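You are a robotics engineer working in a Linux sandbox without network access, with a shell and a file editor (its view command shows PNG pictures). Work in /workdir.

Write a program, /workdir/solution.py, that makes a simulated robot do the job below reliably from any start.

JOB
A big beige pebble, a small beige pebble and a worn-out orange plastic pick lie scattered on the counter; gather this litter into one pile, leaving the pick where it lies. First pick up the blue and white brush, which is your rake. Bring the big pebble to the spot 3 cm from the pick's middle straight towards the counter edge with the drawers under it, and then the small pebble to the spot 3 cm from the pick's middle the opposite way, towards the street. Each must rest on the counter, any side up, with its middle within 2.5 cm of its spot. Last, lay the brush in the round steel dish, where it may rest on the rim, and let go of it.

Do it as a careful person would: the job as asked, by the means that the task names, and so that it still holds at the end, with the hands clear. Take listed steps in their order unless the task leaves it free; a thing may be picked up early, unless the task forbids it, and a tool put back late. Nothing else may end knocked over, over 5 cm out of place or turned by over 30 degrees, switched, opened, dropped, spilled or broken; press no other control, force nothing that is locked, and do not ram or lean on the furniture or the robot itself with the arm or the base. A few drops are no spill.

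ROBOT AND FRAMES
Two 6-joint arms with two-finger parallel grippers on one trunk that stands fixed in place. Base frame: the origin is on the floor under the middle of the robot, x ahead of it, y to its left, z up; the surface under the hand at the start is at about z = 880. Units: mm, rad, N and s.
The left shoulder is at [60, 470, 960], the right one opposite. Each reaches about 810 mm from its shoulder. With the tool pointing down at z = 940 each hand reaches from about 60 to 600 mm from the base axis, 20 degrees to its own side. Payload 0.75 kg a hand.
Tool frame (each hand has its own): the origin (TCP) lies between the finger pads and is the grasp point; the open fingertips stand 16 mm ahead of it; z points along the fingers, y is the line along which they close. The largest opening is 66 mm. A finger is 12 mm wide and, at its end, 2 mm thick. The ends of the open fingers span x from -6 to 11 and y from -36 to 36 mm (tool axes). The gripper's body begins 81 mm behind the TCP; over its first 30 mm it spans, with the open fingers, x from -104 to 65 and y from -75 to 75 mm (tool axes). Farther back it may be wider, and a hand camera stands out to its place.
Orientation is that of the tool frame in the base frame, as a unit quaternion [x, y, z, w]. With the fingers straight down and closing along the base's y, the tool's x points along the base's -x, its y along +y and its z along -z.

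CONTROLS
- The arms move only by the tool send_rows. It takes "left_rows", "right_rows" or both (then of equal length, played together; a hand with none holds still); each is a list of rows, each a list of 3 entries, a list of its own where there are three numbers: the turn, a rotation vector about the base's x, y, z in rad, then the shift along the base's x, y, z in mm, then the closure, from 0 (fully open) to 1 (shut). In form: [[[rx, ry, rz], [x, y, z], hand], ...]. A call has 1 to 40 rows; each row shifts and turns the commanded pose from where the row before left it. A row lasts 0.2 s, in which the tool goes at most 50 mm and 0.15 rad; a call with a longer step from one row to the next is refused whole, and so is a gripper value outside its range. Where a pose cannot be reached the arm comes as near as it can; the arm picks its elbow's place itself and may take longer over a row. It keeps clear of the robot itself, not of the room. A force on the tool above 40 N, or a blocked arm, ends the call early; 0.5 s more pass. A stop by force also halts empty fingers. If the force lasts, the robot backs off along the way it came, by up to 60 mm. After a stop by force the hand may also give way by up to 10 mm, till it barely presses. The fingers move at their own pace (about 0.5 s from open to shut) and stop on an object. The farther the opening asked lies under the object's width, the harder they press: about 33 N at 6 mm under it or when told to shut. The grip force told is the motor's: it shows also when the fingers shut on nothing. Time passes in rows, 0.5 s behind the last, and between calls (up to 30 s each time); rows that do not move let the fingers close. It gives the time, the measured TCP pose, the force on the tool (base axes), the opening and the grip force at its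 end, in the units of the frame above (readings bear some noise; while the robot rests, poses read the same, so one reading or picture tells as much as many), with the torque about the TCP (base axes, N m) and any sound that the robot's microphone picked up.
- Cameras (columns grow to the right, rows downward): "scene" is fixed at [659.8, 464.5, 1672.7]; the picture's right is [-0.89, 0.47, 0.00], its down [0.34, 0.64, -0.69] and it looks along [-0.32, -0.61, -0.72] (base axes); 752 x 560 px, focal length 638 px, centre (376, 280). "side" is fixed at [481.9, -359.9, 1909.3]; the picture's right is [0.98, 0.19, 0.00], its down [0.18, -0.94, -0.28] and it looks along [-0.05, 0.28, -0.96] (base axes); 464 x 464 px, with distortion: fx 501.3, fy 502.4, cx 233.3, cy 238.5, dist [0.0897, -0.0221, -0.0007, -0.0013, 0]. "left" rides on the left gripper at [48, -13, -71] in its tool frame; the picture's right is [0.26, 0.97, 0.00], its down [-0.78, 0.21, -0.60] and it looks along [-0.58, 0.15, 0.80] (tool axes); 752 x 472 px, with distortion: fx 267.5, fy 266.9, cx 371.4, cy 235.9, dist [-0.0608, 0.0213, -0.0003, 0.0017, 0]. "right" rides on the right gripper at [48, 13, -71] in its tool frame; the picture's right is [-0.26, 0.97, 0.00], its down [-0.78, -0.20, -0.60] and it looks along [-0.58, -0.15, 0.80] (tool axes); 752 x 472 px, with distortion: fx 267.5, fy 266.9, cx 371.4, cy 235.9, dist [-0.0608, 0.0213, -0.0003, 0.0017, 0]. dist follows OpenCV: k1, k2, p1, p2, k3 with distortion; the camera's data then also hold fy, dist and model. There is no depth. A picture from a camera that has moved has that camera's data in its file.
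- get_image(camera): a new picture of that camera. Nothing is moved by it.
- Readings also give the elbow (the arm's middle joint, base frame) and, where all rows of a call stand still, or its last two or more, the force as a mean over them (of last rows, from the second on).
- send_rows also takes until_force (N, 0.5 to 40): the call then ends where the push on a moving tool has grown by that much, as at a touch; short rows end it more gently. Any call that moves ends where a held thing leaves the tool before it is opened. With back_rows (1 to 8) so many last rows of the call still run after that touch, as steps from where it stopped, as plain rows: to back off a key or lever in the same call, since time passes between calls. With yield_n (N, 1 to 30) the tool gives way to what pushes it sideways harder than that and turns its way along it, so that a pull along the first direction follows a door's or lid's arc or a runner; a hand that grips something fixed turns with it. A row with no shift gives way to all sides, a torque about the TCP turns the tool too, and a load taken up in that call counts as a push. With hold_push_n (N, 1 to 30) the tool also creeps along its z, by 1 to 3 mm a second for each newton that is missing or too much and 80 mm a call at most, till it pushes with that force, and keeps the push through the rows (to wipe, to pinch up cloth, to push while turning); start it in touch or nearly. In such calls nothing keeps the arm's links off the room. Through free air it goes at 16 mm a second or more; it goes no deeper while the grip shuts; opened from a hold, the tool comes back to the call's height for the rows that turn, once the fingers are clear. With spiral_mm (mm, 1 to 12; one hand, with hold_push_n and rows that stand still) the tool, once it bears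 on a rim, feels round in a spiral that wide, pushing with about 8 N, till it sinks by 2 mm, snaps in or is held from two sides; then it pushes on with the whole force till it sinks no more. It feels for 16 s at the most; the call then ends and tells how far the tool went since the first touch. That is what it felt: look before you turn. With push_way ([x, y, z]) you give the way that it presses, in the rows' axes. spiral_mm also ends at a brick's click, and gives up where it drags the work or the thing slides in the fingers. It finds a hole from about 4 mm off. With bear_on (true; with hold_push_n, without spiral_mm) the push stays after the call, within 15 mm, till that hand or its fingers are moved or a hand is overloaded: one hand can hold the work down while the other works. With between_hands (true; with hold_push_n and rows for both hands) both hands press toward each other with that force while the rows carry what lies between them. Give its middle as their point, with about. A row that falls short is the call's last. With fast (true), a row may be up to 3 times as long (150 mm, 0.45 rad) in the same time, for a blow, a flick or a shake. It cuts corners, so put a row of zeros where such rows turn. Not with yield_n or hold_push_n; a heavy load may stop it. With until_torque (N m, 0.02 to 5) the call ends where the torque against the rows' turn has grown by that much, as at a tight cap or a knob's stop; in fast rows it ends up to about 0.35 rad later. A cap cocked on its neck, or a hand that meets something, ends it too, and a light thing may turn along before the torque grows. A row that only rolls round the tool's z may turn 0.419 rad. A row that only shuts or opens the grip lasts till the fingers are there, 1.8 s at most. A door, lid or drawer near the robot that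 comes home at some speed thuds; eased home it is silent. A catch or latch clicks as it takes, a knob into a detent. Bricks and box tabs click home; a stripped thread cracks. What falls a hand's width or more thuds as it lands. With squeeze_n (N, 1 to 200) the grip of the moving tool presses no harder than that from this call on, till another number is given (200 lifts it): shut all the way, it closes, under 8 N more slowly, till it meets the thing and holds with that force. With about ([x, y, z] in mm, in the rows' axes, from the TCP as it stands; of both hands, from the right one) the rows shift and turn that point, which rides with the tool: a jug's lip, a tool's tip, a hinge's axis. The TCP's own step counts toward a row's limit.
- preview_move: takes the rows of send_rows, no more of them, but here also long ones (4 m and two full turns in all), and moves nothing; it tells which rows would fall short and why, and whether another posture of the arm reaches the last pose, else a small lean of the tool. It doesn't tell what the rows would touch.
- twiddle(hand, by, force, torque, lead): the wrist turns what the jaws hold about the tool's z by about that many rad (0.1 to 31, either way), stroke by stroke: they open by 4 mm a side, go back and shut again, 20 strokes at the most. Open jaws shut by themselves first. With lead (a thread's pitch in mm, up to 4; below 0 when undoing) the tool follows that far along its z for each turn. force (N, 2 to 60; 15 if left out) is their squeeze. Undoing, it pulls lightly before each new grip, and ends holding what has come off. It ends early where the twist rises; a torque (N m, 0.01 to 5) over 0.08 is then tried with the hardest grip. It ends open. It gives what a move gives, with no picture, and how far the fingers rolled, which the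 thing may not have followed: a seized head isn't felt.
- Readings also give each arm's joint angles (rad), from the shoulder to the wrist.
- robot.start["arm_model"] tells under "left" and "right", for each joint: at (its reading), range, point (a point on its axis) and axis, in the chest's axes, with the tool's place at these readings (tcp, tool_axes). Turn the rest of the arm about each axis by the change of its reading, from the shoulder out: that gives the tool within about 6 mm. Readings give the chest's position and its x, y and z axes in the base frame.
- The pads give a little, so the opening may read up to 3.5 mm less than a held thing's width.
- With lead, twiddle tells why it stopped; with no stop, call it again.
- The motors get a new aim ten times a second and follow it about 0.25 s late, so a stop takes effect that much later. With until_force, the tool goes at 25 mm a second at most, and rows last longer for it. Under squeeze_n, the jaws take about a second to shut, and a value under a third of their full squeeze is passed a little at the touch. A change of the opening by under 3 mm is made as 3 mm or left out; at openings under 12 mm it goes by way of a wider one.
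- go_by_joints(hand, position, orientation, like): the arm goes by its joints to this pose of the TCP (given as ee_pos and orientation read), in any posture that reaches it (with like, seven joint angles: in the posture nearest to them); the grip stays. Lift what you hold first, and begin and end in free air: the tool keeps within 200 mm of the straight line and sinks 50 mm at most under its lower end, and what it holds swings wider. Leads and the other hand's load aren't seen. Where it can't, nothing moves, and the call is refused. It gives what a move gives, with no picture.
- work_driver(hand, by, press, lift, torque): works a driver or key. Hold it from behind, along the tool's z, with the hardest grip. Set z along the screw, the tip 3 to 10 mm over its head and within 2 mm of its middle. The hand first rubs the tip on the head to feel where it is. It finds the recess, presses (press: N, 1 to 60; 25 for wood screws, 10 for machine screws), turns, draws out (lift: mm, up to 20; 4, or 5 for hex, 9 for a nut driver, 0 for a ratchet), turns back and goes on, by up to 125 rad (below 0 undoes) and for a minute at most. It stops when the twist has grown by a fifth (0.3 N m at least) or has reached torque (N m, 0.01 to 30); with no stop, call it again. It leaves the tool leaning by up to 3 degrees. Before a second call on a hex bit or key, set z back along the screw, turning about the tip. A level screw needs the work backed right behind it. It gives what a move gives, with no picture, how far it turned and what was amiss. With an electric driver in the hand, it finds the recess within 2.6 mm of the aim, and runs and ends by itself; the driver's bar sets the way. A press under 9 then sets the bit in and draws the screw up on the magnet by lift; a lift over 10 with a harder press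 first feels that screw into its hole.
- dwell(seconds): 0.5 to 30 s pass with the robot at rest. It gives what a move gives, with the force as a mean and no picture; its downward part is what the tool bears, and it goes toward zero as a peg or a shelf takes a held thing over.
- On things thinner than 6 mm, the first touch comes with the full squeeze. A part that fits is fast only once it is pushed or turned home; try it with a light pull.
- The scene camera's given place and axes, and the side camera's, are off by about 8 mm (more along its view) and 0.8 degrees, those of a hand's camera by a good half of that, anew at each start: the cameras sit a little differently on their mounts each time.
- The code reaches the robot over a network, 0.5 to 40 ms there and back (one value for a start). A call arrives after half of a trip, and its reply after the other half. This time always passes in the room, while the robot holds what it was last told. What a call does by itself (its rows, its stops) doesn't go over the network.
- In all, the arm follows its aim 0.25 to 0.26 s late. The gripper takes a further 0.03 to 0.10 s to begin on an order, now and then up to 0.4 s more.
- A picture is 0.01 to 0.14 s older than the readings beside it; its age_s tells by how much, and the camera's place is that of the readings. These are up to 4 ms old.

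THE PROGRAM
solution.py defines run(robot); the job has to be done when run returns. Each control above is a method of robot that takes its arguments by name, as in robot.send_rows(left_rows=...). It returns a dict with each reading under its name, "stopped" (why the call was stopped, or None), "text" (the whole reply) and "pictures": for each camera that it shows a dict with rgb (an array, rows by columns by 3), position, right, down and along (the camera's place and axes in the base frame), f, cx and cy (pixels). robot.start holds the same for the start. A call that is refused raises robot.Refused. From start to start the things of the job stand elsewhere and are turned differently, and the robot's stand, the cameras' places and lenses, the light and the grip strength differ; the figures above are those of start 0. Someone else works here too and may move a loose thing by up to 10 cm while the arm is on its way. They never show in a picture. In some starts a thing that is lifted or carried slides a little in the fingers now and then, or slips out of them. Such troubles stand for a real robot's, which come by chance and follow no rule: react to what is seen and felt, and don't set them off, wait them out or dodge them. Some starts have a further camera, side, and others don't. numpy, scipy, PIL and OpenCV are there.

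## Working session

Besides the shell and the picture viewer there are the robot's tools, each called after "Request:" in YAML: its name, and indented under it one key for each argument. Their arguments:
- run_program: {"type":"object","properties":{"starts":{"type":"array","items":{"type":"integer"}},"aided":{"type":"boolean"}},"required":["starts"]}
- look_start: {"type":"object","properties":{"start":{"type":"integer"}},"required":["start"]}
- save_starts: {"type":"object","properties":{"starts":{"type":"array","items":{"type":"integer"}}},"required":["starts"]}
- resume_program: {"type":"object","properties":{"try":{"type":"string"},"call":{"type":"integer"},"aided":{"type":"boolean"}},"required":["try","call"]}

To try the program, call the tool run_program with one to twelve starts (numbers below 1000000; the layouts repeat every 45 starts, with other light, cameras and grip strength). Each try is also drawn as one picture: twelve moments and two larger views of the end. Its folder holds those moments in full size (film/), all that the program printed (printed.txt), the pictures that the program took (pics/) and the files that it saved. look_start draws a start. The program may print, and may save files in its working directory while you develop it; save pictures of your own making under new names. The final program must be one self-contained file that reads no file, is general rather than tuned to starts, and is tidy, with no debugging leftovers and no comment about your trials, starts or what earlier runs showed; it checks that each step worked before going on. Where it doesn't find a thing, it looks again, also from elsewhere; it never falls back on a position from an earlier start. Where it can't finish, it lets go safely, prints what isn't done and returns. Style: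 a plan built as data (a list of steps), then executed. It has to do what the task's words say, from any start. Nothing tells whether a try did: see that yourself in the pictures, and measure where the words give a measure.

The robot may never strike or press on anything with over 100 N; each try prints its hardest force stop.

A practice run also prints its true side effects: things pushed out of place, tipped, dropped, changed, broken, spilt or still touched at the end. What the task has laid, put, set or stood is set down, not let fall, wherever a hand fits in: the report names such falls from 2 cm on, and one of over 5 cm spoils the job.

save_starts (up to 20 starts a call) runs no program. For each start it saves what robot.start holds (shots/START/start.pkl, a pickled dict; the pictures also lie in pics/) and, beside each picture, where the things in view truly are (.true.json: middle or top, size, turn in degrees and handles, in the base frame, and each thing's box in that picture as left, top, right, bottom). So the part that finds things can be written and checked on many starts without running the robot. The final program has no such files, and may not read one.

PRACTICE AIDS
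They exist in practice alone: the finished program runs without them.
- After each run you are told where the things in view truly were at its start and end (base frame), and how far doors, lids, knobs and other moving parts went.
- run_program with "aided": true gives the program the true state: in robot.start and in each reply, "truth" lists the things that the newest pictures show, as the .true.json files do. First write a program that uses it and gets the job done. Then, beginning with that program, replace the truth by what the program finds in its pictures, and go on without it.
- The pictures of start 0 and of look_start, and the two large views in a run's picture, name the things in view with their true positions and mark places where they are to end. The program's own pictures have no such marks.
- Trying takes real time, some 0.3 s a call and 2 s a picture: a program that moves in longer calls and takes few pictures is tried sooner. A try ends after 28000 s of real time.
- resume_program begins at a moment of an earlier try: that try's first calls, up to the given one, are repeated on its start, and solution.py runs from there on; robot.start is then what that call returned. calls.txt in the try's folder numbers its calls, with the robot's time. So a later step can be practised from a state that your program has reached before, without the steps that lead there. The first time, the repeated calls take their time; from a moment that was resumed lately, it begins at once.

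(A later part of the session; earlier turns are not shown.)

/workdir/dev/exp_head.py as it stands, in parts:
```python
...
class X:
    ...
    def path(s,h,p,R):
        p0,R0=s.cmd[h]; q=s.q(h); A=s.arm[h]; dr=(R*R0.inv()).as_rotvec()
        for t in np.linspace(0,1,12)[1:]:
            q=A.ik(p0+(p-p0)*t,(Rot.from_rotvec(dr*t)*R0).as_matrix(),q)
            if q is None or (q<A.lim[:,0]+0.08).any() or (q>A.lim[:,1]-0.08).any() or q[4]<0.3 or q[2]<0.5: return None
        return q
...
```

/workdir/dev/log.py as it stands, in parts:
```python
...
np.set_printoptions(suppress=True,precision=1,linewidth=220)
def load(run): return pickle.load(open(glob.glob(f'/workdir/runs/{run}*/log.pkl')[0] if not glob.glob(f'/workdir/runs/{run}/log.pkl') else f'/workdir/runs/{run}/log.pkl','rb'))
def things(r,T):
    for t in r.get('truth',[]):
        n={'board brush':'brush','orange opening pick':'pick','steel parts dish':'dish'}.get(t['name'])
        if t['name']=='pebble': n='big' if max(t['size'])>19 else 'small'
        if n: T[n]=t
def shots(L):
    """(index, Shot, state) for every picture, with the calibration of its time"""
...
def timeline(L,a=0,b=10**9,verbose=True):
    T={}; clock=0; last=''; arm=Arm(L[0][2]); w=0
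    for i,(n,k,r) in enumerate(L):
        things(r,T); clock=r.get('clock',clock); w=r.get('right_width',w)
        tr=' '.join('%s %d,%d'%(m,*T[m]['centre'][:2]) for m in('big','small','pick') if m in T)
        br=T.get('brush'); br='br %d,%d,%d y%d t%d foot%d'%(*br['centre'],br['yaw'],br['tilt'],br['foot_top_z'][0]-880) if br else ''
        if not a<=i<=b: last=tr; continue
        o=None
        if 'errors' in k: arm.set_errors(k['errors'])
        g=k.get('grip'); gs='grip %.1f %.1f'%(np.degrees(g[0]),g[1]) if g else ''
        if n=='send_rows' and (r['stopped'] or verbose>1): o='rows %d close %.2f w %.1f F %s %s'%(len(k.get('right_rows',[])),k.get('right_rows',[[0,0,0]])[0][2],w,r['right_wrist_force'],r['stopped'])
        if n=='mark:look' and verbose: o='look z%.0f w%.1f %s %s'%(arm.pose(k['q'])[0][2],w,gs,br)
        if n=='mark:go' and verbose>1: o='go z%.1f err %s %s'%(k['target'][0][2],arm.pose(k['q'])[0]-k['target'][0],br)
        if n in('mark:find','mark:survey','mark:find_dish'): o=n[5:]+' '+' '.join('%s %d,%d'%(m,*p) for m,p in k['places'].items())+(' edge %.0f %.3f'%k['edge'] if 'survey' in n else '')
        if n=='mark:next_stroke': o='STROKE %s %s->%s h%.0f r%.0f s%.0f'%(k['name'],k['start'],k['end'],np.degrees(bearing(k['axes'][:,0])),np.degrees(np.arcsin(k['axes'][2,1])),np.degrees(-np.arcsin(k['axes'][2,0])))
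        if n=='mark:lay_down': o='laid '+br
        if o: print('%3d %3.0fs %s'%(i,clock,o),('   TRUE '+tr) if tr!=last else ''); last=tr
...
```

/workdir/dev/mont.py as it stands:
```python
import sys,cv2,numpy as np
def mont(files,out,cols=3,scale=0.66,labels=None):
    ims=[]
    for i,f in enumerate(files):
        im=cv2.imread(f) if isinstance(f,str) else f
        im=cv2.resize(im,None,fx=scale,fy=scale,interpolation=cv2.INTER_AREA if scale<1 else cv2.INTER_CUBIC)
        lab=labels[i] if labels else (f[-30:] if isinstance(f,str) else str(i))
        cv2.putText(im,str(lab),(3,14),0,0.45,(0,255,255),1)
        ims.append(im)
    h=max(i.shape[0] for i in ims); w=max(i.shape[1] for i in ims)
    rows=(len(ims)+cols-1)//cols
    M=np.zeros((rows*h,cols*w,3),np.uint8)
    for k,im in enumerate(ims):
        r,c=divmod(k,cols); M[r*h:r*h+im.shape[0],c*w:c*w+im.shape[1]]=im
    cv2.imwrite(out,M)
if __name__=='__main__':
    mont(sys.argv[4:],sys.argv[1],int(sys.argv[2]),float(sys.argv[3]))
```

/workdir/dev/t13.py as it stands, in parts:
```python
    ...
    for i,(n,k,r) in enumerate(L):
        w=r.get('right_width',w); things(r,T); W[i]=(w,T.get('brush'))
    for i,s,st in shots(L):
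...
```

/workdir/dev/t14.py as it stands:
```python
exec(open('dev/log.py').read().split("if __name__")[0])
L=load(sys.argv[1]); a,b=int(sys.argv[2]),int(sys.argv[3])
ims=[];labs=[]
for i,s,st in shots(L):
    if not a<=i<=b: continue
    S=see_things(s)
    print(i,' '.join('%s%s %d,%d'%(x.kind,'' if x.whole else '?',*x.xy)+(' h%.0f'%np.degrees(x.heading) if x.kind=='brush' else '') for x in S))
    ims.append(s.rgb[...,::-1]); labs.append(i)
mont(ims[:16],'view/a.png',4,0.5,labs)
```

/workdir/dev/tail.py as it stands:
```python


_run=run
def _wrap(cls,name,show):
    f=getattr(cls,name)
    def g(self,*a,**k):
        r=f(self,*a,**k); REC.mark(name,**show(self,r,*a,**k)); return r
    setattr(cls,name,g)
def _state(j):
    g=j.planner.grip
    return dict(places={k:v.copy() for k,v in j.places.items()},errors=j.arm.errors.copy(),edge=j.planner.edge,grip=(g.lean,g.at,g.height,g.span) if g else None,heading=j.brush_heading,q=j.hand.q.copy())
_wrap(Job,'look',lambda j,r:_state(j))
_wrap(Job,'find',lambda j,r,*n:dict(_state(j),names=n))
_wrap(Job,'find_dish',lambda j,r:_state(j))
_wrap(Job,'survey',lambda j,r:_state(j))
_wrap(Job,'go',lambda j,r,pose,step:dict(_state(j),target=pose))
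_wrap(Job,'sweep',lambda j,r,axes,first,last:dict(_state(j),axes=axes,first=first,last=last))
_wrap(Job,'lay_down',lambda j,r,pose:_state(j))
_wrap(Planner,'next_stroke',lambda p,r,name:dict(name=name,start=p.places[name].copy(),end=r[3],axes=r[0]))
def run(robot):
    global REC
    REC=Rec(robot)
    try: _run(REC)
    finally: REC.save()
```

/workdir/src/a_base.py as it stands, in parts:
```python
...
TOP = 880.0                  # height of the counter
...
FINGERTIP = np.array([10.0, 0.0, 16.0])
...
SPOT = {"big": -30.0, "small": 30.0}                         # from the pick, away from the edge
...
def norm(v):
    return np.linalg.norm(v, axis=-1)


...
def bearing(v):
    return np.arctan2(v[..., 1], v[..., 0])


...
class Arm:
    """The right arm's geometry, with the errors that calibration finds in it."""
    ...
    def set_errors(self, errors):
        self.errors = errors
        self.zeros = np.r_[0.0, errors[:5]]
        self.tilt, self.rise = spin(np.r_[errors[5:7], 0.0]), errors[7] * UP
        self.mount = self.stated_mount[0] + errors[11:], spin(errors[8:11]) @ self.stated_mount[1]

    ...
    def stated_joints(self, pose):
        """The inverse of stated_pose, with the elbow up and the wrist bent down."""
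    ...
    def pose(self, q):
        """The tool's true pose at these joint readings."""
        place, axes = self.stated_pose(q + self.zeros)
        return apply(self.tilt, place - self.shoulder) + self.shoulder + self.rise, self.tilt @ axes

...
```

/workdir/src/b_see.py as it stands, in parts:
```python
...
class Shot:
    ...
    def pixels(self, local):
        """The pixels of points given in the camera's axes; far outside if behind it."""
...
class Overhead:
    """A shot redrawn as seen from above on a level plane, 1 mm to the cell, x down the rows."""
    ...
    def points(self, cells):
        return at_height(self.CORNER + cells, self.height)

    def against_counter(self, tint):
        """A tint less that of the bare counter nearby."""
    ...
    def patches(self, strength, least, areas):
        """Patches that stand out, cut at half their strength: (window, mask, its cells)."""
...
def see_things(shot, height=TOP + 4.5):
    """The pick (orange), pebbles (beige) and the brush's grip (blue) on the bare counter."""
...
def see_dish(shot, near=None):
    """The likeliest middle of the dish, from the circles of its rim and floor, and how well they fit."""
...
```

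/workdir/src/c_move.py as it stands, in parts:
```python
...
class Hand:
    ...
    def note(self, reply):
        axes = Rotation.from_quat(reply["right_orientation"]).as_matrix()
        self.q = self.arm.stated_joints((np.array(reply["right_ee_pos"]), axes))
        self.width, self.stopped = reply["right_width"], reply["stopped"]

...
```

Request:
run_program:
  starts: [5,9,0,3,8,23]
  aided: true

```text
start 5: the program ran to its end; ended at 296 s after 167 calls; force stops 0; side effects: none; picture: runs/010_start5/film.png
truly, at the start (base frame, mm): board brush middle [340.0, -230.0, 888.0], turned 5.0 degrees; pebble middle [417.0, 0.0, 885.0], turned 80.0 degrees; repair counter middle [636.0, 126.0, 441.0], turned -90.0 degrees; pebble middle [354.0, 83.0, 884.0], turned -100.0 degrees; steel parts dish middle [668.0, -264.0, 901.0], turned -79.0 degrees; orange opening pick middle [363.0, -125.0, 880.0], turned -90.0 degrees; yellowed printed case middle [574.0, 104.0, 885.0], turned -91.0 degrees; lid middle [605.0, -128.0, 1090.0], turned 180.0 degrees; tool drawer middle [417.0, -63.0, 761.0], slid to 0.0 (shut 0.0, open 340.0); cleaning alcohol bottle middle [605.0, -128.0, 986.0], turned 180.0 degrees; white usb cable middle [623.0, 0.0, 885.0]; heater temperature dial middle [546.0, -510.0, 917.0], turned to 0.0 degrees (shut -135.0, open 135.0); silver foil battery middle [625.0, 199.0, 885.0], turned -109.0 degrees; lid middle [700.0, -122.0, 1070.0], turned 180.0 degrees; heater switch middle [550.0, -558.0, 918.0], turned to -9.0 degrees (shut -9.0, open 9.0); screen heater middle [625.0, -485.0, 926.0], turned -90.0 degrees
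truly, at the end (base frame, mm): board brush middle [630.0, -266.0, 923.0], turned 0.0 degrees; pebble middle [328.0, -124.0, 885.0], turned 91.0 degrees; repair counter middle [636.0, 126.0, 441.0], turned -90.0 degrees; pebble middle [399.0, -123.0, 884.0], turned 151.0 degrees; steel parts dish middle [668.0, -264.0, 901.0], turned -79.0 degrees; orange opening pick middle [363.0, -125.0, 880.0], turned -90.0 degrees; tool drawer middle [417.0, -63.0, 761.0], slid to 0.0 (shut 0.0, open 340.0); cleaning alcohol bottle middle [605.0, -128.0, 986.0], turned 180.0 degrees; lid middle [605.0, -128.0, 1090.0], turned 180.0 degrees; white usb cable middle [623.0, 0.0, 885.0]; yellowed printed case middle [574.0, 104.0, 885.0], turned -91.0 degrees; battery drawer middle [416.0, -63.0, 618.0], slid to 0.0 (shut 0.0, open 340.0); contact cleaner can middle [700.0, -122.0, 977.0], turned 180.0 degrees; lid middle [700.0, -122.0, 1070.0], turned 180.0 degrees; usb cable plug middle [681.0, 14.0, 884.0], turned -128.0 degrees
truly, parts that move: tool drawer slides from 0 (shut) to 340 (open) mm: 0 at the start, 0 to 0 on the way, 0 at the end; heater temperature dial turns from -135 (shut) to 135 (open) degrees: 0 at the start, 0 to 0 on the way, 0 at the end; heater switch turns from -9 (shut) to 9 (open) degrees: -9 at the start, -9 to -9 on the way, -9 at the end; screen cleaner trigger turns from 0 (shut) to 20 (open) degrees: -0 at the start, -0 to -0 on the way, -0 at the end; ticket drawer slides from 0 (shut) to 340 (open) mm: 0 at the start, 0 to 0 on the way, 0 at the end; hutch socket switch turns from -8 (shut) to 8 (open) degrees: -8 at the start, -8 to -8 on the way, -8 at the end; battery drawer slides from 0 (shut) to 340 (open) mm: 0 at the start, 0 to 0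 on the way, 0 at the end
Both pebbles lie by the pick and the brush lies in the dish.

start 9: the program ran to its end; ended at 340 s after 180 calls; force stops 0; side effects: none; picture: runs/010_start9/film.png
truly, at the start (base frame, mm): board brush middle [390.0, -217.0, 888.0], turned 109.0 degrees; pebble middle [388.0, 151.0, 885.0], turned -21.0 degrees; repair counter middle [636.0, 176.0, 441.0], turned -90.0 degrees; pebble middle [485.0, -39.0, 884.0], turned -94.0 degrees; steel parts dish middle [647.0, -207.0, 901.0], turned 91.0 degrees; orange opening pick middle [419.0, 46.0, 880.0], turned -90.0 degrees; yellowed printed case middle [574.0, 154.0, 885.0], turned -91.0 degrees; tool drawer middle [417.0, -13.0, 761.0], slid to 0.0 (shut 0.0, open 340.0); lid middle [605.0, -78.0, 1090.0], turned 180.0 degrees; white usb cable middle [623.0, 50.0, 885.0]; cleaning alcohol bottle middle [605.0, -78.0, 986.0], turned -180.0 degrees; silver foil battery middle [625.0, 249.0, 885.0], turned -109.0 degrees; usb cable plug middle [681.0, 64.0, 884.0], turned -128.0 degrees; lid middle [700.0, -72.0, 1070.0], turned 180.0 degrees; gold precision screwdriver middle [610.0, 366.0, 885.0], turned 96.0 degrees; contact cleaner can middle [700.0, -72.0, 977.0], turned 180.0 degrees
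truly, at the end (base frame, mm): board brush middle [612.0, -209.0, 923.0], turned -1.0 degrees; pebble middle [386.0, 47.0, 885.0], turned 19.0 degrees; repair counter middle [636.0, 176.0, 441.0], turned -90.0 degrees; pebble middle [454.0, 47.0, 884.0], turned -59.0 degrees; steel parts dish middle [647.0, -207.0, 901.0], turned 91.0 degrees; orange opening pick middle [419.0, 46.0, 880.0], turned -90.0 degrees; yellowed printed case middle [574.0, 154.0, 885.0], turned -91.0 degrees; cleaning alcohol bottle middle [605.0, -78.0, 986.0], turned -180.0 degrees; white usb cable middle [623.0, 50.0, 885.0]; lid middle [605.0, -78.0, 1090.0], turned 180.0 degrees; usb cable plug middle [681.0, 64.0, 884.0], turned -128.0 degrees; contact cleaner can middle [700.0, -72.0, 977.0], turned 180.0 degrees; silver foil battery middle [625.0, 249.0, 885.0], turned -109.0 degrees; lid middle [700.0, -72.0, 1070.0], turned 180.0 degrees; sim eject pin middle [630.0, 258.0, 884.0], turned 121.0 degrees; small cable plug middle [740.0, 129.0, 883.0], turned -83.0 degrees
truly, parts that move: tool drawer slides from 0 (shut) to 340 (open) mm: 0 at the start, 0 to 0 on the way, 0 at the end; heater temperature dial turns from -135 (shut) to 135 (open) degrees: 0 at the start, 0 to 0 on the way, 0 at the end; heater switch turns from -9 (shut) to 9 (open) degrees: -9 at the start, -9 to -9 on the way, -9 at the end; screen cleaner trigger turns from 0 (shut) to 20 (open) degrees: -0 at the start, -0 to -0 on the way, -0 at the end; ticket drawer slides from 0 (shut) to 340 (open) mm: 0 at the start, 0 to 0 on the way, 0 at the end; hutch socket switch turns from -8 (shut) to 8 (open) degrees: -8 at the start, -8 to -8 on the way, -8 at the end
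Trying again: not all things were seen on the counter.
Trying again: the brush is no longer under the hand.
Both pebbles lie by the pick and the brush lies in the dish.

start 0: the program ran to its end; ended at 382 s after 218 calls; force stops 0; side effects: none; picture: runs/010_start0/film.png
truly, at the start (base frame, mm): board brush middle [512.0, -318.0, 888.0], turned -107.0 degrees; pebble middle [321.0, 92.0, 885.0], turned -28.0 degrees; repair counter middle [686.0, 226.0, 441.0], turned -90.0 degrees; pebble middle [554.0, 8.0, 884.0], turned -164.0 degrees; steel parts dish middle [701.0, -174.0, 901.0], turned 170.0 degrees; orange opening pick middle [411.0, -139.0, 880.0], turned -90.0 degrees; heater temperature dial middle [596.0, -410.0, 917.0], turned to 0.0 degrees (shut -135.0, open 135.0); tool drawer middle [467.0, 37.0, 761.0], slid to 0.0 (shut 0.0, open 340.0); lid middle [655.0, -28.0, 1090.0], turned 180.0 degrees; heater switch middle [600.0, -458.0, 918.0], turned to -9.0 degrees (shut -9.0, open 9.0); ticket drawer middle [466.0, -415.0, 752.0], slid to 0.0 (shut 0.0, open 340.0); cleaning alcohol bottle middle [655.0, -28.0, 986.0], turned -180.0 degrees; screen heater middle [675.0, -385.0, 926.0], turned -90.0 degrees; yellowed printed case middle [624.0, 204.0, 885.0], turned -91.0 degrees; screen cleaner trigger middle [605.0, -539.0, 1060.0], turned to -0.0 degrees (shut 0.0, open 20.0); white usb cable middle [673.0, 100.0, 885.0]
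truly, at the end (base frame, mm): board brush middle [652.0, -173.0, 925.0], turned 0.0 degrees; pebble middle [382.0, -134.0, 885.0], turned 43.0 degrees; repair counter middle [686.0, 226.0, 441.0], turned -90.0 degrees; pebble middle [450.0, -140.0, 884.0], turned -119.0 degrees; steel parts dish middle [701.0, -174.0, 901.0], turned 170.0 degrees; orange opening pick middle [411.0, -139.0, 880.0], turned -90.0 degrees; tool drawer middle [467.0, 37.0, 761.0], slid to 0.0 (shut 0.0, open 340.0); cleaning alcohol bottle middle [655.0, -28.0, 986.0], turned -180.0 degrees; lid middle [655.0, -28.0, 1090.0], turned 180.0 degrees; heater temperature dial middle [596.0, -410.0, 917.0], turned to 0.0 degrees (shut -135.0, open 135.0); white usb cable middle [673.0, 100.0, 885.0]; ticket drawer middle [466.0, -415.0, 752.0], slid to 0.0 (shut 0.0, open 340.0); contact cleaner can middle [750.0, -22.0, 977.0], turned 180.0 degrees; battery drawer middle [466.0, 37.0, 618.0], slid to 0.0 (shut 0.0, open 340.0); lid middle [750.0, -22.0, 1070.0], turned 180.0 degrees; screen heater middle [675.0, -385.0, 926.0], turned -90.0 degrees
truly, parts that move: heater temperature dial turns from -135 (shut) to 135 (open) degrees: 0 at the start, 0 to 0 on the way, 0 at the end; tool drawer slides from 0 (shut) to 340 (open) mm: 0 at the start, 0 to 0 on the way, 0 at the end; heater switch turns from -9 (shut) to 9 (open) degrees: -9 at the start, -9 to -9 on the way, -9 at the end; ticket drawer slides from 0 (shut) to 340 (open) mm: 0 at the start, 0 to 0 on the way, 0 at the end; screen cleaner trigger turns from 0 (shut) to 20 (open) degrees: -0 at the start, -0 to -0 on the way, -0 at the end; hutch socket switch turns from -8 (shut) to 8 (open) degrees: -8 at the start, -8 to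 -8 on the way, -8 at the end; battery drawer slides from 0 (shut) to 340 (open) mm: 0 at the start, 0 to 0 on the way, 0 at the end
Trying again: not all things were seen on the counter.
Trying again: the dish does not show under the brush.
Both pebbles lie by the pick and the brush lies in the dish.

start 3: the program ran to its end; ended at 251 s after 145 calls; force stops 0; side effects: none; picture: runs/010_start3/film.png
truly, at the start (base frame, mm): board brush middle [361.0, -410.0, 888.0], turned 135.0 degrees; pebble middle [305.0, -74.0, 885.0], turned 132.0 degrees; repair counter middle [686.0, 176.0, 441.0], turned -90.0 degrees; pebble middle [385.0, 104.0, 884.0], turned -13.0 degrees; steel parts dish middle [724.0, -204.0, 901.0], turned 90.0 degrees; orange opening pick middle [452.0, -79.0, 880.0], turned -90.0 degrees; tool drawer middle [467.0, -13.0, 761.0], slid to 0.0 (shut 0.0, open 340.0); lid middle [655.0, -78.0, 1090.0], turned 180.0 degrees; cleaning alcohol bottle middle [655.0, -78.0, 986.0], turned -180.0 degrees; yellowed printed case middle [624.0, 154.0, 885.0], turned -91.0 degrees; white usb cable middle [673.0, 50.0, 885.0]; heater temperature dial middle [596.0, -460.0, 917.0], turned to 0.0 degrees (shut -135.0, open 135.0)
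truly, at the end (base frame, mm): board brush middle [679.0, -202.0, 924.0], turned 0.0 degrees; pebble middle [421.0, -80.0, 885.0], turned 80.0 degrees; repair counter middle [686.0, 176.0, 441.0], turned -90.0 degrees; pebble middle [480.0, -76.0, 884.0], turned -115.0 degrees; steel parts dish middle [724.0, -204.0, 901.0], turned 90.0 degrees; orange opening pick middle [452.0, -79.0, 880.0], turned -90.0 degrees; tool drawer middle [467.0, -13.0, 761.0], slid to 0.0 (shut 0.0, open 340.0); cleaning alcohol bottle middle [655.0, -78.0, 986.0], turned -180.0 degrees; lid middle [655.0, -78.0, 1090.0], turned 180.0 degrees; white usb cable middle [673.0, 50.0, 885.0]; yellowed printed case middle [624.0, 154.0, 885.0], turned -91.0 degrees; contact cleaner can middle [750.0, -72.0, 977.0], turned 180.0 degrees; lid middle [750.0, -72.0, 1070.0], turned 180.0 degrees; battery drawer middle [466.0, -13.0, 618.0], slid to 0.0 (shut 0.0, open 340.0); usb cable plug middle [731.0, 64.0, 884.0], turned -128.0 degrees; heater temperature dial middle [596.0, -460.0, 917.0], turned to 0.0 degrees (shut -135.0, open 135.0)
truly, parts that move: tool drawer slides from 0 (shut) to 340 (open) mm: 0 at the start, 0 to 0 on the way, 0 at the end; heater temperature dial turns from -135 (shut) to 135 (open) degrees: 0 at the start, 0 to 0 on the way, 0 at the end; heater switch turns from -9 (shut) to 9 (open) degrees: -9 at the start, -9 to -9 on the way, -9 at the end; screen cleaner trigger turns from 0 (shut) to 20 (open) degrees: -0 at the start, -0 to -0 on the way, -0 at the end; ticket drawer slides from 0 (shut) to 340 (open) mm: 0 at the start, 0 to 0 on the way, 0 at the end; hutch socket switch turns from -8 (shut) to 8 (open) degrees: -8 at the start, -8 to -8 on the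 way, -8 at the end; battery drawer slides from 0 (shut) to 340 (open) mm: 0 at the start, 0 to 0 on the way, 0 at the end
Trying again: the dish does not show under the brush.
Trying again: the brush does not lie in the dish.
Both pebbles lie by the pick and the brush lies in the dish.

start 8: the program ran to its end; ended at 338 s after 181 calls; force stops 0; side effects: none; picture: runs/010_start8/film.png
truly, at the start (base frame, mm): board brush middle [303.0, -155.0, 888.0], turned 77.0 degrees; pebble middle [381.0, 33.0, 885.0], turned -119.0 degrees; repair counter middle [636.0, 176.0, 441.0], turned -90.0 degrees; pebble middle [318.0, -18.0, 884.0], turned -105.0 degrees; steel parts dish middle [588.0, -226.0, 901.0], turned -80.0 degrees; orange opening pick middle [489.0, -30.0, 880.0], turned -90.0 degrees; lid middle [605.0, -78.0, 1090.0], turned 180.0 degrees; cleaning alcohol bottle middle [605.0, -78.0, 986.0], turned 180.0 degrees; heater temperature dial middle [546.0, -460.0, 917.0], turned to 0.0 degrees (shut -135.0, open 135.0); tool drawer middle [417.0, -13.0, 761.0], slid to 0.0 (shut 0.0, open 340.0); yellowed printed case middle [574.0, 154.0, 885.0], turned -91.0 degrees; heater switch middle [550.0, -508.0, 918.0], turned to -9.0 degrees (shut -9.0, open 9.0); screen heater middle [625.0, -435.0, 926.0], turned -90.0 degrees; white usb cable middle [623.0, 50.0, 885.0]; screen cleaner trigger middle [555.0, -589.0, 1060.0], turned to -0.0 degrees (shut 0.0, open 20.0); lid middle [700.0, -72.0, 1070.0], turned 180.0 degrees
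truly, at the end (base frame, mm): board brush middle [561.0, -215.0, 921.0], turned -26.0 degrees; pebble middle [455.0, -29.0, 885.0], turned -132.0 degrees; repair counter middle [636.0, 176.0, 441.0], turned -90.0 degrees; pebble middle [528.0, -26.0, 884.0], turned -134.0 degrees; steel parts dish middle [588.0, -226.0, 901.0], turned -80.0 degrees; orange opening pick middle [489.0, -30.0, 880.0], turned -90.0 degrees; cleaning alcohol bottle middle [605.0, -78.0, 986.0], turned 180.0 degrees; lid middle [605.0, -78.0, 1090.0], turned 180.0 degrees; white usb cable middle [623.0, 50.0, 885.0]; tool drawer middle [417.0, -13.0, 761.0], slid to 0.0 (shut 0.0, open 340.0); yellowed printed case middle [574.0, 154.0, 885.0], turned -91.0 degrees; contact cleaner can middle [700.0, -72.0, 977.0], turned 180.0 degrees; usb cable plug middle [681.0, 64.0, 884.0], turned -128.0 degrees; lid middle [700.0, -72.0, 1070.0], turned 180.0 degrees; silver foil battery middle [625.0, 249.0, 885.0], turned -109.0 degrees; small cable plug middle [741.0, 129.0, 883.0], turned -83.0 degrees
truly, parts that move: heater temperature dial turns from -135 (shut) to 135 (open) degrees: 0 at the start, 0 to 0 on the way, 0 at the end; tool drawer slides from 0 (shut) to 340 (open) mm: 0 at the start, 0 to 0 on the way, 0 at the end; heater switch turns from -9 (shut) to 9 (open) degrees: -9 at the start, -9 to -9 on the way, -9 at the end; screen cleaner trigger turns from 0 (shut) to 20 (open) degrees: -0 at the start, -0 to -0 on the way, -0 at the end; ticket drawer slides from 0 (shut) to 340 (open) mm: 0 at the start, 0 to 0 on the way, 0 at the end; hutch socket switch turns from -8 (shut) to 8 (open) degrees: -8 at the start, -8 to -8 on the way, -8 at the end; battery drawer slides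 from 0 (shut) to 340 (open) mm: 0 at the start, 0 to 0 on the way, 0 at the end
Both pebbles lie by the pick and the brush lies in the dish.

start 23: the program ran to its end; ended at 359 s after 200 calls; force stops 0; side effects: none; picture: runs/010_start23/film.png
truly, at the start (base frame, mm): board brush middle [322.0, -310.0, 888.0], turned -148.0 degrees; pebble middle [445.0, 18.0, 885.0], turned 33.0 degrees; repair counter middle [636.0, 176.0, 441.0], turned -90.0 degrees; pebble middle [531.0, 43.0, 884.0], turned -84.0 degrees; steel parts dish middle [626.0, -216.0, 901.0], turned -176.0 degrees; orange opening pick middle [458.0, -184.0, 880.0], turned -90.0 degrees; lid middle [605.0, -78.0, 1090.0], turned 180.0 degrees; tool drawer middle [417.0, -13.0, 761.0], slid to 0.0 (shut 0.0, open 340.0); yellowed printed case middle [574.0, 154.0, 885.0], turned -91.0 degrees; cleaning alcohol bottle middle [605.0, -78.0, 986.0], turned 180.0 degrees; heater temperature dial middle [546.0, -460.0, 917.0], turned to 0.0 degrees (shut -135.0, open 135.0); white usb cable middle [623.0, 50.0, 885.0]; heater switch middle [550.0, -508.0, 918.0], turned to -9.0 degrees (shut -9.0, open 9.0); screen cleaner trigger middle [555.0, -589.0, 1060.0], turned to -0.0 degrees (shut 0.0, open 20.0); screen heater middle [625.0, -435.0, 926.0], turned -90.0 degrees; lid middle [700.0, -72.0, 1070.0], turned 180.0 degrees
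truly, at the end (base frame, mm): board brush middle [592.0, -216.0, 922.0], turned -5.0 degrees; pebble middle [428.0, -179.0, 885.0], turned 30.0 degrees; repair counter middle [636.0, 176.0, 441.0], turned -90.0 degrees; pebble middle [484.0, -183.0, 884.0], turned -123.0 degrees; steel parts dish middle [626.0, -216.0, 901.0], turned -176.0 degrees; orange opening pick middle [458.0, -184.0, 880.0], turned -90.0 degrees; cleaning alcohol bottle middle [605.0, -78.0, 986.0], turned 180.0 degrees; lid middle [605.0, -78.0, 1090.0], turned 180.0 degrees; tool drawer middle [417.0, -13.0, 761.0], slid to 0.0 (shut 0.0, open 340.0); contact cleaner can middle [700.0, -72.0, 977.0], turned 180.0 degrees; white usb cable middle [623.0, 50.0, 885.0]; lid middle [700.0, -72.0, 1070.0], turned 180.0 degrees; heater temperature dial middle [546.0, -460.0, 917.0], turned to 0.0 degrees (shut -135.0, open 135.0); screen heater middle [625.0, -435.0, 926.0], turned -90.0 degrees; yellowed printed case middle [574.0, 154.0, 885.0], turned -91.0 degrees; usb cable plug middle [681.0, 64.0, 884.0], turned -128.0 degrees
truly, parts that move: tool drawer slides from 0 (shut) to 340 (open) mm: 0 at the start, 0 to 0 on the way, 0 at the end; heater temperature dial turns from -135 (shut) to 135 (open) degrees: 0 at the start, 0 to 0 on the way, 0 at the end; heater switch turns from -9 (shut) to 9 (open) degrees: -9 at the start, -9 to -9 on the way, -9 at the end; screen cleaner trigger turns from 0 (shut) to 20 (open) degrees: -0 at the start, -0 to -0 on the way, -0 at the end; ticket drawer slides from 0 (shut) to 340 (open) mm: 0 at the start, 0 to 0 on the way, 0 at the end; hutch socket switch turns from -8 (shut) to 8 (open) degrees: -8 at the start, -8 to -8 on the way, -8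 at the end; battery drawer slides from 0 (shut) to 340 (open) mm: 0 at the start, 0 to 0 on the way, 0 at the end
Trying again: not all things were seen on the counter.
Both pebbles lie by the pick and the brush lies in the dish.
```

```bash
cd /workdir && cat > dev/sum.py <<'E'
exec(open('/workdir/dev/log.py').read().split("if __name__")[0])
import os
for d in sorted(sum((glob.glob(f'/workdir/runs/{a}*') for a in sys.argv[1:]),[])):
    run=os.path.basename(d)
    if not os.path.exists(d+'/log.pkl'): print(run,'no log'); continue
    L=load(run); T={}; T0={}; leans=[]; strokes=[]; looks=0; stops=[]; moved=[]; arm=Arm(L[0][2]); touch=[]; last={}; maxF=0
    for i,(n,k,r) in enumerate(L):
        things(r,T)
        for m in T:
            T0.setdefault(m,T[m]); c=np.array(T[m]['centre'][:2])
            if m in('pick','dish') and m in last and norm(c-last[m])>1.5: moved.append('%s%+d,%+d@%d'%(m,*(c-last[m]),i))
            last[m]=c
        if 'errors' in k: arm.set_errors(k['errors'])
        if n=='mark:look':
            looks+=1; g=k['grip']; s='%.0f/%.0f'%(np.degrees(g[0]),g[1]) if g else '-'
            if g and k.get('blind'): s+='?'
            if not leans or leans[-1][0]!=s: leans.append([s,0])
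            leans[-1][1]+=1
        if n=='mark:next_stroke': strokes.append(k['name'][0])
        if n=='send_rows':
            if r['stopped']: stops.append('%d:%s'%(i,r['stopped'][28:60]))
            rows=k.get('right_rows')
            if rows and len(rows)==3 and rows[-1][2]==1 and rows[0][2]<1:
                q=arm.stated_joints((np.array(r['right_ee_pos']),Rotation.from_quat(r['right_orientation']).as_matrix())); p=arm.pose(q)
                touch.append('tip%.1f w%.1f'%((p[0]+p[1]@FINGERTIP)[2]-880,r['right_width']))
    o='%s %3.0fs looks %d strokes %s'%(run,r.get('clock',0) or [x[2] for x in L if 'clock' in x[2]][-1]['clock'],looks,''.join(strokes))
    if 'pick' in T:
        pk=np.array(T['pick']['centre'][:2]); o+=' | '+' '.join('%s %.0f'%(m,norm(np.array(T[m]['centre'][:2])-pk-[SPOT[m],0])) for m in SPOT)
        o+=' brush-dish %.0f t%d'%(norm(np.array(T['brush']['centre'][:2])-T['dish']['centre'][:2]),T['brush']['tilt'])
    print(o,'|',' '.join(moved),'|',' '.join(touch),'|',' '.join(stops))
    print('    ',' '.join('%s%s'%(a,'x%d'%b if b>1 else '') for a,b in leans[1:]))
    p=[l.strip() for l in open(d+'/printed.txt') if not l.startswith('Both')]
    if p: print('    ',' '.join(p).replace('Trying again','T'))
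E
sed -i 's/heading=j.brush_heading,/heading=j.brush_heading,blind=j.blind_looks,/' dev/tail.py
python3 dev/sum.py 010; python3 dev/t13.py 010_start{5,9,0,3,8,23}; for s in 9 0 23; do echo; python3 dev/t14.py 010_start$s 0 26; done
```

```text
010_start0 382s looks 62 strokes bbbsssss | big 5 small 9 brush-dish 49 t21 |  | tip-0.2 w13.3 tip-0.5 w13.7 | 
     3/67 -x2 32/39x5 32/40 32/39x2 32/40x7 32/39 33/40x9 -x4
     T: not all things were seen on the counter. T: the dish does not show under the brush.
010_start23 359s looks 56 strokes bbbssss | big 5 small 4 brush-dish 34 t13 |  | tip-0.7 w13.6 tip-1.5 w13.9 | 
     8/47 -x2 28/47x7 27/47x5 27/48x9 27/47 -x3
     T: not all things were seen on the counter.
010_start3 250s looks 45 strokes bbsss | big 1 small 4 brush-dish 45 t15 |  | tip0.2 w13.7 | 
     34/36x3 34/37 35/37 35/38x3 33/38 33/39x6 32/39 33/39x3 -x6
     T: the dish does not show under the brush. T: the brush does not lie in the dish.
010_start5 296s looks 45 strokes bbbsss | big 5 small 6 brush-dish 38 t15 |  | tip-0.5 w13.7 tip-0.5 w13.9 | 
     38/39 42/39x5 44/39x3 -x2 33/39x2 33/40x6 40/40 40/39x2 -x3
010_start8 338s looks 49 strokes bbsssss | big 4 small 10 brush-dish 29 t13 |  | tip0.5 w13.9 tip0.0 w13.9 | 
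     27/42 28/42 30/42x6 34/42x5 42/41 44/41x2 -x2 28/44x2 31/44 34/44 37/44 39/44x2 43/44 -x3
010_start9 340s looks 56 strokes bbbss | big 3 small 5 brush-dish 35 t14 |  | tip-0.5 w13.9 tip-0.2 w13.6 | 
     35/43 41/43x2 41/44x4 43/44 44/45 46/45 -x2 31/42x2 33/42x4 36/42x2 36/41 -x3
     T: not all things were seen on the counter. T: the brush is no longer under the hand.
010_start5 
  NEW span 71.0: 32.7/41(+1) 38.0/40(+2) 42.2/40(+2) None 42.3/40(+2) 42.3/40(+2) None 44.6/40(+1) None None 
  NEW span 72.4: 32.8/39(-0) 32.8/39(-0) 33.0/39(+0) 33.0/40(+0) 33.2/40(+0) 33.2/40(+1) 33.5/41(+2) 33.5/41(-0) None 40.4/40(+1) 40.3/40(+2) 40.3/40(+2) 
010_start9 
  NEW span 72.2: 30.4/42(-0) 34.9/42(+0) 41.2/41(+1) 41.0/41(+2) 41.1/41(+1) 41.2/42(+1) 41.2/42(+2) 41.2/42(+3) 43.5/42(+1) 43.6/42(+2) 46.0/43(+3) 
  NEW span 72.4: 30.5/41(-0) 30.5/41(+1) 30.7/41(-0) 32.9/41(+1) 32.8/41(+1) 32.6/41(+1) 32.8/41(+1) 36.0/41(+1) 36.0/40(+1) 35.9/40(+2) 
010_start0 
  NEW span 71.4: 2.9/67(+1) 2.9/67(+1) 
  NEW span 71.8: 32.0/41(+2) 31.9/41(-1) 31.9/41(+1) 32.1/41(-1) 32.1/41(+0) 32.2/41(+2) 32.2/41(+1) 32.3/41(+2) None 32.2/41(+2) 32.4/41(+3) 32.3/42(+3) 32.4/41(-0) 32.5/42(+3) 32.5/42(+3) None 32.4/41(+0) 32.5/42(+1) 32.5/42(+3) 32.5/42(+0) 32.7/42(+1) 32.7/42(+2) 32.7/42(+2) 32.7/42(+1) 32.7/42(+0) 32.5/42(+3) 
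010_start3 
  NEW span 72.3: 34.4/37(-0) 34.4/37(+1) 34.4/37(-0) 34.4/37(+0) 34.5/38(+2) 34.7/38(+1) 35.0/38(+1) 35.0/38(+1) 34.9/39(+1) 32.9/39(+1) 32.9/39(+1) 32.9/40(+3) 32.9/39(+2) 32.6/40(+1) 32.6/40(+1) 32.6/40(+2) 32.5/40(+3) 32.6/40(+0) 32.7/40(+4) 32.7/40(+3) 
010_start8 
  NEW span 73.0: 27.6/41(+1) 27.5/41(+1) 27.6/41(+1) 30.4/41(+1) 30.2/41(+0) 30.3/41(+1) 29.8/41(+1) 29.8/41(+0) 29.8/41(+1) 33.8/41(+1) 33.8/41(+1) 33.6/41(+2) 33.6/41(+2) 33.6/41(+3) 41.5/40(+2) 44.3/39(+0) 44.0/39(+2) 
  NEW span 72.9: 27.5/42(-0) 27.5/42(-0) 27.7/43(+1) 31.2/42(+1) 34.4/42(+0) 37.2/42(+2) 38.9/41(+2) 38.9/42(+1) 43.2/41(+1) 
010_start23 
  NEW span 71.5: 7.4/47(-0) 7.6/47(-1) 
  NEW span 71.4: 27.5/45(-0) 27.6/45(+1) 27.6/45(-0) 27.6/45(+2) 27.7/45(+1) 27.6/45(+1) 27.5/45(+1) 27.6/45(+1) 27.2/45(+2) 27.2/45(+2) 27.2/45(+1) None 27.1/46(+0) 27.1/46(+0) 27.1/46(+1) 27.1/46(-0) 26.9/46(+3) 27.0/46(+0) 27.1/46(+1) 26.9/46(+2) 27.1/46(+2) 27.0/46(+3) 27.0/46(+0) 

3 brush? 412,-270 h106
6 pick 431,11 pebble 404,104 pebble? 611,66 brush? 399,-261 h106
9 pick 435,37 pebble 493,-51 brush 398,-258 h105
12 pick 418,39 pebble 390,144
15 pick 410,44 pebble 379,146
18 pick? 432,29 pebble 406,131 brush 396,-265 h105
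21 pick 430,-1 pebble 404,90 brush 400,-268 h106
25 

3 pick 615,-466 brush 510,-282 h-107
6 pick 403,-144 pebble 306,80
9 pick 411,-136 pebble 320,82 pebble 538,6
12 pebble 320,84 pebble 540,9
15 pick 416,-139 pebble 324,86
18 pick 413,-141 pebble 315,78
21 pick 405,-145 pebble 310,84
24 pebble? 305,72 pebble 391,-156

3 brush 356,-288 h-146
6 pick 465,-169 pebble 448,38 pebble? 537,68
9 pebble 440,29 pebble 525,56 brush 350,-268 h-147
12 pebble 448,36 pebble 536,63
15 pebble 458,33 pebble 552,60
18 pick? 458,-167 pebble? 436,30 brush 355,-270 h-147
21 pebble 446,41 brush 354,-282 h-146
25 
```

```bash
cd /workdir && cat > dev/t16.py <<'E'
exec(open('dev/log.py').read().split("if __name__")[0])
ims=[];labs=[]
for run in sys.argv[1:]:
    L=load(run); T={}
    for n,k,r in L: things(r,T)
    S=shots(L); print(run,T['dish']['centre'],T['brush']['centre'],T['brush']['yaw'],T['brush']['tilt'])
    j=max(a for a,(i,s,st) in enumerate(S) if st and st['grip'])
    for i,s,st in S[j:j+5]:
        d=st['places']['dish']
        print('  ',i,d,see_dish(s,d),[(x.xy,x.whole,round(np.degrees(x.heading))) for x in see_things(s,TOP+47) if x.kind=='brush'])
        ims.append(s.rgb[...,::-1]); labs.append('%s %d'%(run,i))
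mont(ims[:12],'view/a.png',4,0.5,labs)
E
python3 dev/t16.py 010_start3 010_start0 010_start8
```

```text
010_start3 [724.0, -204.0, 901.0] [679.0, -202.0, 924.0] 0.0 15
   226 [ 737. -206.] (array([ 762., -134.]), np.float64(0.2735606670825488)) []
   239 [ 737. -206.] (array([ 736., -209.]), np.float64(0.45323813679368463)) []
   242 [ 737. -206.] (array([ 735., -208.]), np.float64(0.8288699508411335)) []
   245 [ 737. -206.] (array([ 736., -205.]), np.float64(0.4747769919446417)) []
   249 [ 737. -206.] (array([ 736., -207.]), np.float64(0.5756183639993862)) []
010_start0 [701.0, -174.0, 901.0] [652.0, -173.0, 925.0] 0.0 21
   365 [ 713. -178.] (array([ 670., -244.]), np.float64(0.32019478200834106)) []
   378 [ 713. -178.] (array([ 710., -179.]), np.float64(0.49322350696657336)) [(array([ 589. , -496.1]), np.False_, -73)]
   381 [ 713. -178.] (array([ 713., -179.]), np.float64(0.8206189657205826)) []
   384 [ 713. -178.] (array([ 708., -181.]), np.float64(0.4662929753409746)) [(array([ 624. , -173.3]), np.True_, -10)]
   387 [ 713. -178.] (array([ 638., -222.]), np.float64(3.992492797417767e-09)) []
010_start8 [588.0, -226.0, 901.0] [561.0, -215.0, 921.0] -26.0 13
   306 [ 594. -233.] (array([ 590., -228.]), np.float64(0.643863889552081)) []
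   319 [ 594. -233.] (array([ 592., -227.]), np.float64(0.6915667210004273)) []
   322 [ 594. -233.] (array([ 593., -229.]), np.float64(0.6530809843905592)) [(array([ 532.7, -202.5]), np.True_, -30)]
   325 [ 594. -233.] (array([ 567., -135.]), np.float64(8.618966013118623e-09)) []
```

View /workdir/view/a.png

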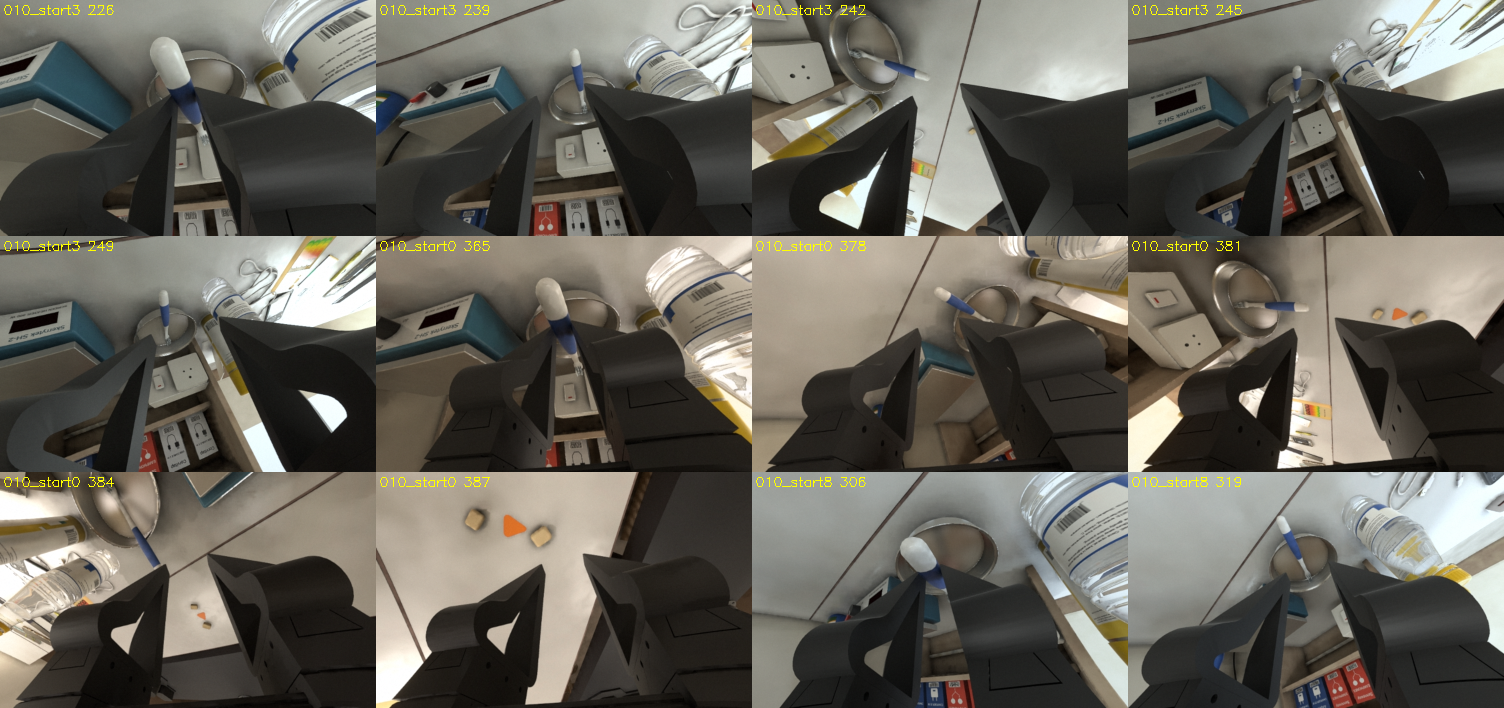

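```bash
cd /workdir && cat > dev/t17.py <<'E'
exec(open('dev/log.py').read().split("if __name__")[0])
for run in sys.argv[1:]:
    L=load(run); S=shots(L); print(run)
    j=max(a for a,(i,s,st) in enumerate(S) if st and st['grip'])
    for i,s,st in S[j+1:j+4]:
        view=Overhead(s,TOP+47); yellow, red = view.against_counter(view.yellow), view.against_counter(view.red)
        for window, mask, cells in view.patches(-yellow, 0.3, (200, 3200)):
            spread, axes = np.linalg.eigh(np.cov(cells.T)); along = (cells - cells.mean(0)) @ axes[:, 1]
            xy=view.points(cells.mean(0))[:2]
            if norm(xy-st['places']['dish'])<150: print('  ',i,xy,st['places']['brush'],'n',len(cells),'len %.0f spread %.0f red %.2f head %.0f'%(np.ptp(along),spread[0],np.median(red[window][mask]),np.degrees(bearing(axes[:, 1] * np.sign((along ** 3).mean())))))
E
python3 dev/t17.py 010_start{3,0,8,5,9,23}
cat > dev/t18.py <<'E'
exec(open('dev/log.py').read().split("if __name__")[0])
import os
for d in sorted(sum((glob.glob(f'/workdir/runs/{a}*') for a in sys.argv[1:]),[])):
    run=os.path.basename(d); L=load(run); T={}; W={}
    for i,(n,k,r) in enumerate(L):
        things(r,T); W[i]={m:np.array(t['centre'][:2]) for m,t in T.items()}
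    Z={'big':[],'small':[]}; false=[]; miss=[]
    for i,s,st in shots(L):
        if not st or not st['errors'].any(): continue
        for x in see_things(s):
            if x.kind=='brush': continue
            own=[m for m in (('big','small') if x.kind=='pebble' else ('pick',)) if m in W[i] and norm(W[i][m]-x.xy)<26]
            if own and x.kind=='pebble' and x.whole: Z[min(own,key=lambda m:norm(W[i][m]-x.xy))].append(x.size)
            if not own and x.whole and -10<x.xy[0]-st['edge'][0]<365: false.append('%d:%s %d,%d'%(i,x.kind,*x.xy))
    print(run,' '.join('%s %s'%(m,np.percentile(z,[0,10,50,90,100]).round().astype(int)) for m,z in Z.items() if z),false,flush=True)
E
python3 dev/t18.py 010 009
```

```text
010_start3
   239 [ 656. -205.] [ 654.  -205.3] n 725 len 54 spread 16 red -0.19 head -1
   242 [ 654.4 -203.5] [ 654.  -205.3] n 789 len 58 spread 16 red -0.17 head -6
   245 [ 661.6 -204.8] [ 654.  -205.3] n 517 len 40 spread 16 red -0.15 head -5
   245 [685.5 -77.3] [ 654.  -205.3] n 627 len 77 spread 121 red -0.13 head 152
010_start0
   378 [ 629.  -175.5] [ 629.8 -175.9] n 755 len 57 spread 16 red -0.20 head 1
   378 [ 725.9 -301.9] [ 629.8 -175.9] n 963 len 55 spread 31 red -0.28 head -176
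   381 [ 628.4 -174.2] [ 629.8 -175.9] n 781 len 58 spread 17 red -0.20 head -4
   384 [ 624.2 -172. ] [ 629.8 -175.9] n 1029 len 69 spread 20 red -0.17 head -10
010_start8
   319 [ 533.1 -199.9] [ 534.6 -200.3] n 750 len 58 spread 15 red -0.19 head -26
   322 [ 533. -202.] [ 534.6 -200.3] n 942 len 68 spread 17 red -0.18 head -30
010_start5
   291 [ 591.3 -265.6] [ 593.2 -265.8] n 758 len 58 spread 16 red -0.20 head 0
   294 [ 589.5 -265.4] [ 593.2 -265.8] n 892 len 67 spread 15 red -0.18 head -4
010_start9
   301 [ 574.  -197.9] [ 577.3 -199.3] n 760 len 57 spread 16 red -0.22 head 1
   304 [ 572.7 -197.7] [ 577.3 -199.3] n 934 len 67 spread 17 red -0.21 head -4
010_start23
   347 [ 551.9 -214.3] [ 549.7 -214. ] n 762 len 58 spread 16 red -0.24 head -4
   347 [ 561.5 -322.4] [ 549.7 -214. ] n 1388 len 59 spread 79 red -0.32 head -3
   350 [ 550.6 -214.9] [ 549.7 -214. ] n 883 len 66 spread 16 red -0.23 head -9
009_start1 big [222 245 270 293 309] small [154 161 181 196 199] ['49:pebble 307,-65']
009_start2 big [261 268 275 309 333] small [137 154 171 185 196] []
009_start5 big [241 243 272 310 336] small [142 148 167 192 201] ['50:pebble 358,-129']
009_start9 big [238 244 264 281 283] small [159 160 224 249 263] []
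010_start0 big [228 247 274 294 323] small [124 146 174 198 203] ['194:pebble 285,-77']
010_start23 big [260 264 281 322 344] small [147 164 173 203 237] ['29:pebble 449,-193', '76:pebble 448,-190']
010_start3 big [249 256 279 291 305] small [153 159 167 176 183] ['49:pebble 460,-86']
010_start5 big [233 254 276 329 332] small [146 149 175 197 202] ['50:pebble 358,-129']
010_start8 big [239 250 277 312 340] small [106 128 176 195 199] []
010_start9 big [228 245 274 289 294] small [149 152 178 209 254] ['174:pebble 256,57']
```

```bash
cd /workdir && cat > dev/t19.py <<'E'
exec(open('dev/log.py').read().split("if __name__")[0])
ims=[];labs=[]
def crop(s,xy,lab):
    v=Overhead(s,TOP+4.5); c=(np.array(xy)-v.CORNER).round().astype(int)
    local=s.local(v.points(np.moveaxis(np.indices((70,70)),0,-1)+c-35)).astype(np.float32); u,w=np.moveaxis(s.pixels(local).astype(np.float32),-1,0)
    im=cv2.remap(s.rgb,u,w,cv2.INTER_LINEAR)[...,::-1]
    y=v.against_counter(v.yellow)[c[0]-35:c[0]+35,c[1]-35:c[1]+35]
    y=cv2.cvtColor(np.clip(y*700+60,0,255).astype(np.uint8),cv2.COLOR_GRAY2BGR)
    ims.append(np.vstack([im,y])); labs.append(lab)
for a in sys.argv[1:]:
    run,*rest=a.split(':'); xy=np.array(list(map(float,rest[0].split(',')))); only=list(map(int,rest[1:]))
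    n=0
    for i,s,st in shots(load(run)):
        if only and i not in only: continue
        if not st or not st['errors'].any(): continue
        for x in see_things(s):
            if x.kind=='pebble' and x.whole and norm(x.xy-xy)<15 and n<6: crop(s,x.xy,'%d s%d'%(i,x.size)); n+=1
mont(ims[:30],'view/a.png',10,2,labs)
E
python3 dev/t19.py 009_start9:478,-30 010_start0:285,-77:194 010_start9:256,57:174 010_start3:460,-86:49 009_start1:307,-65:49
```

```text
(no output)
```

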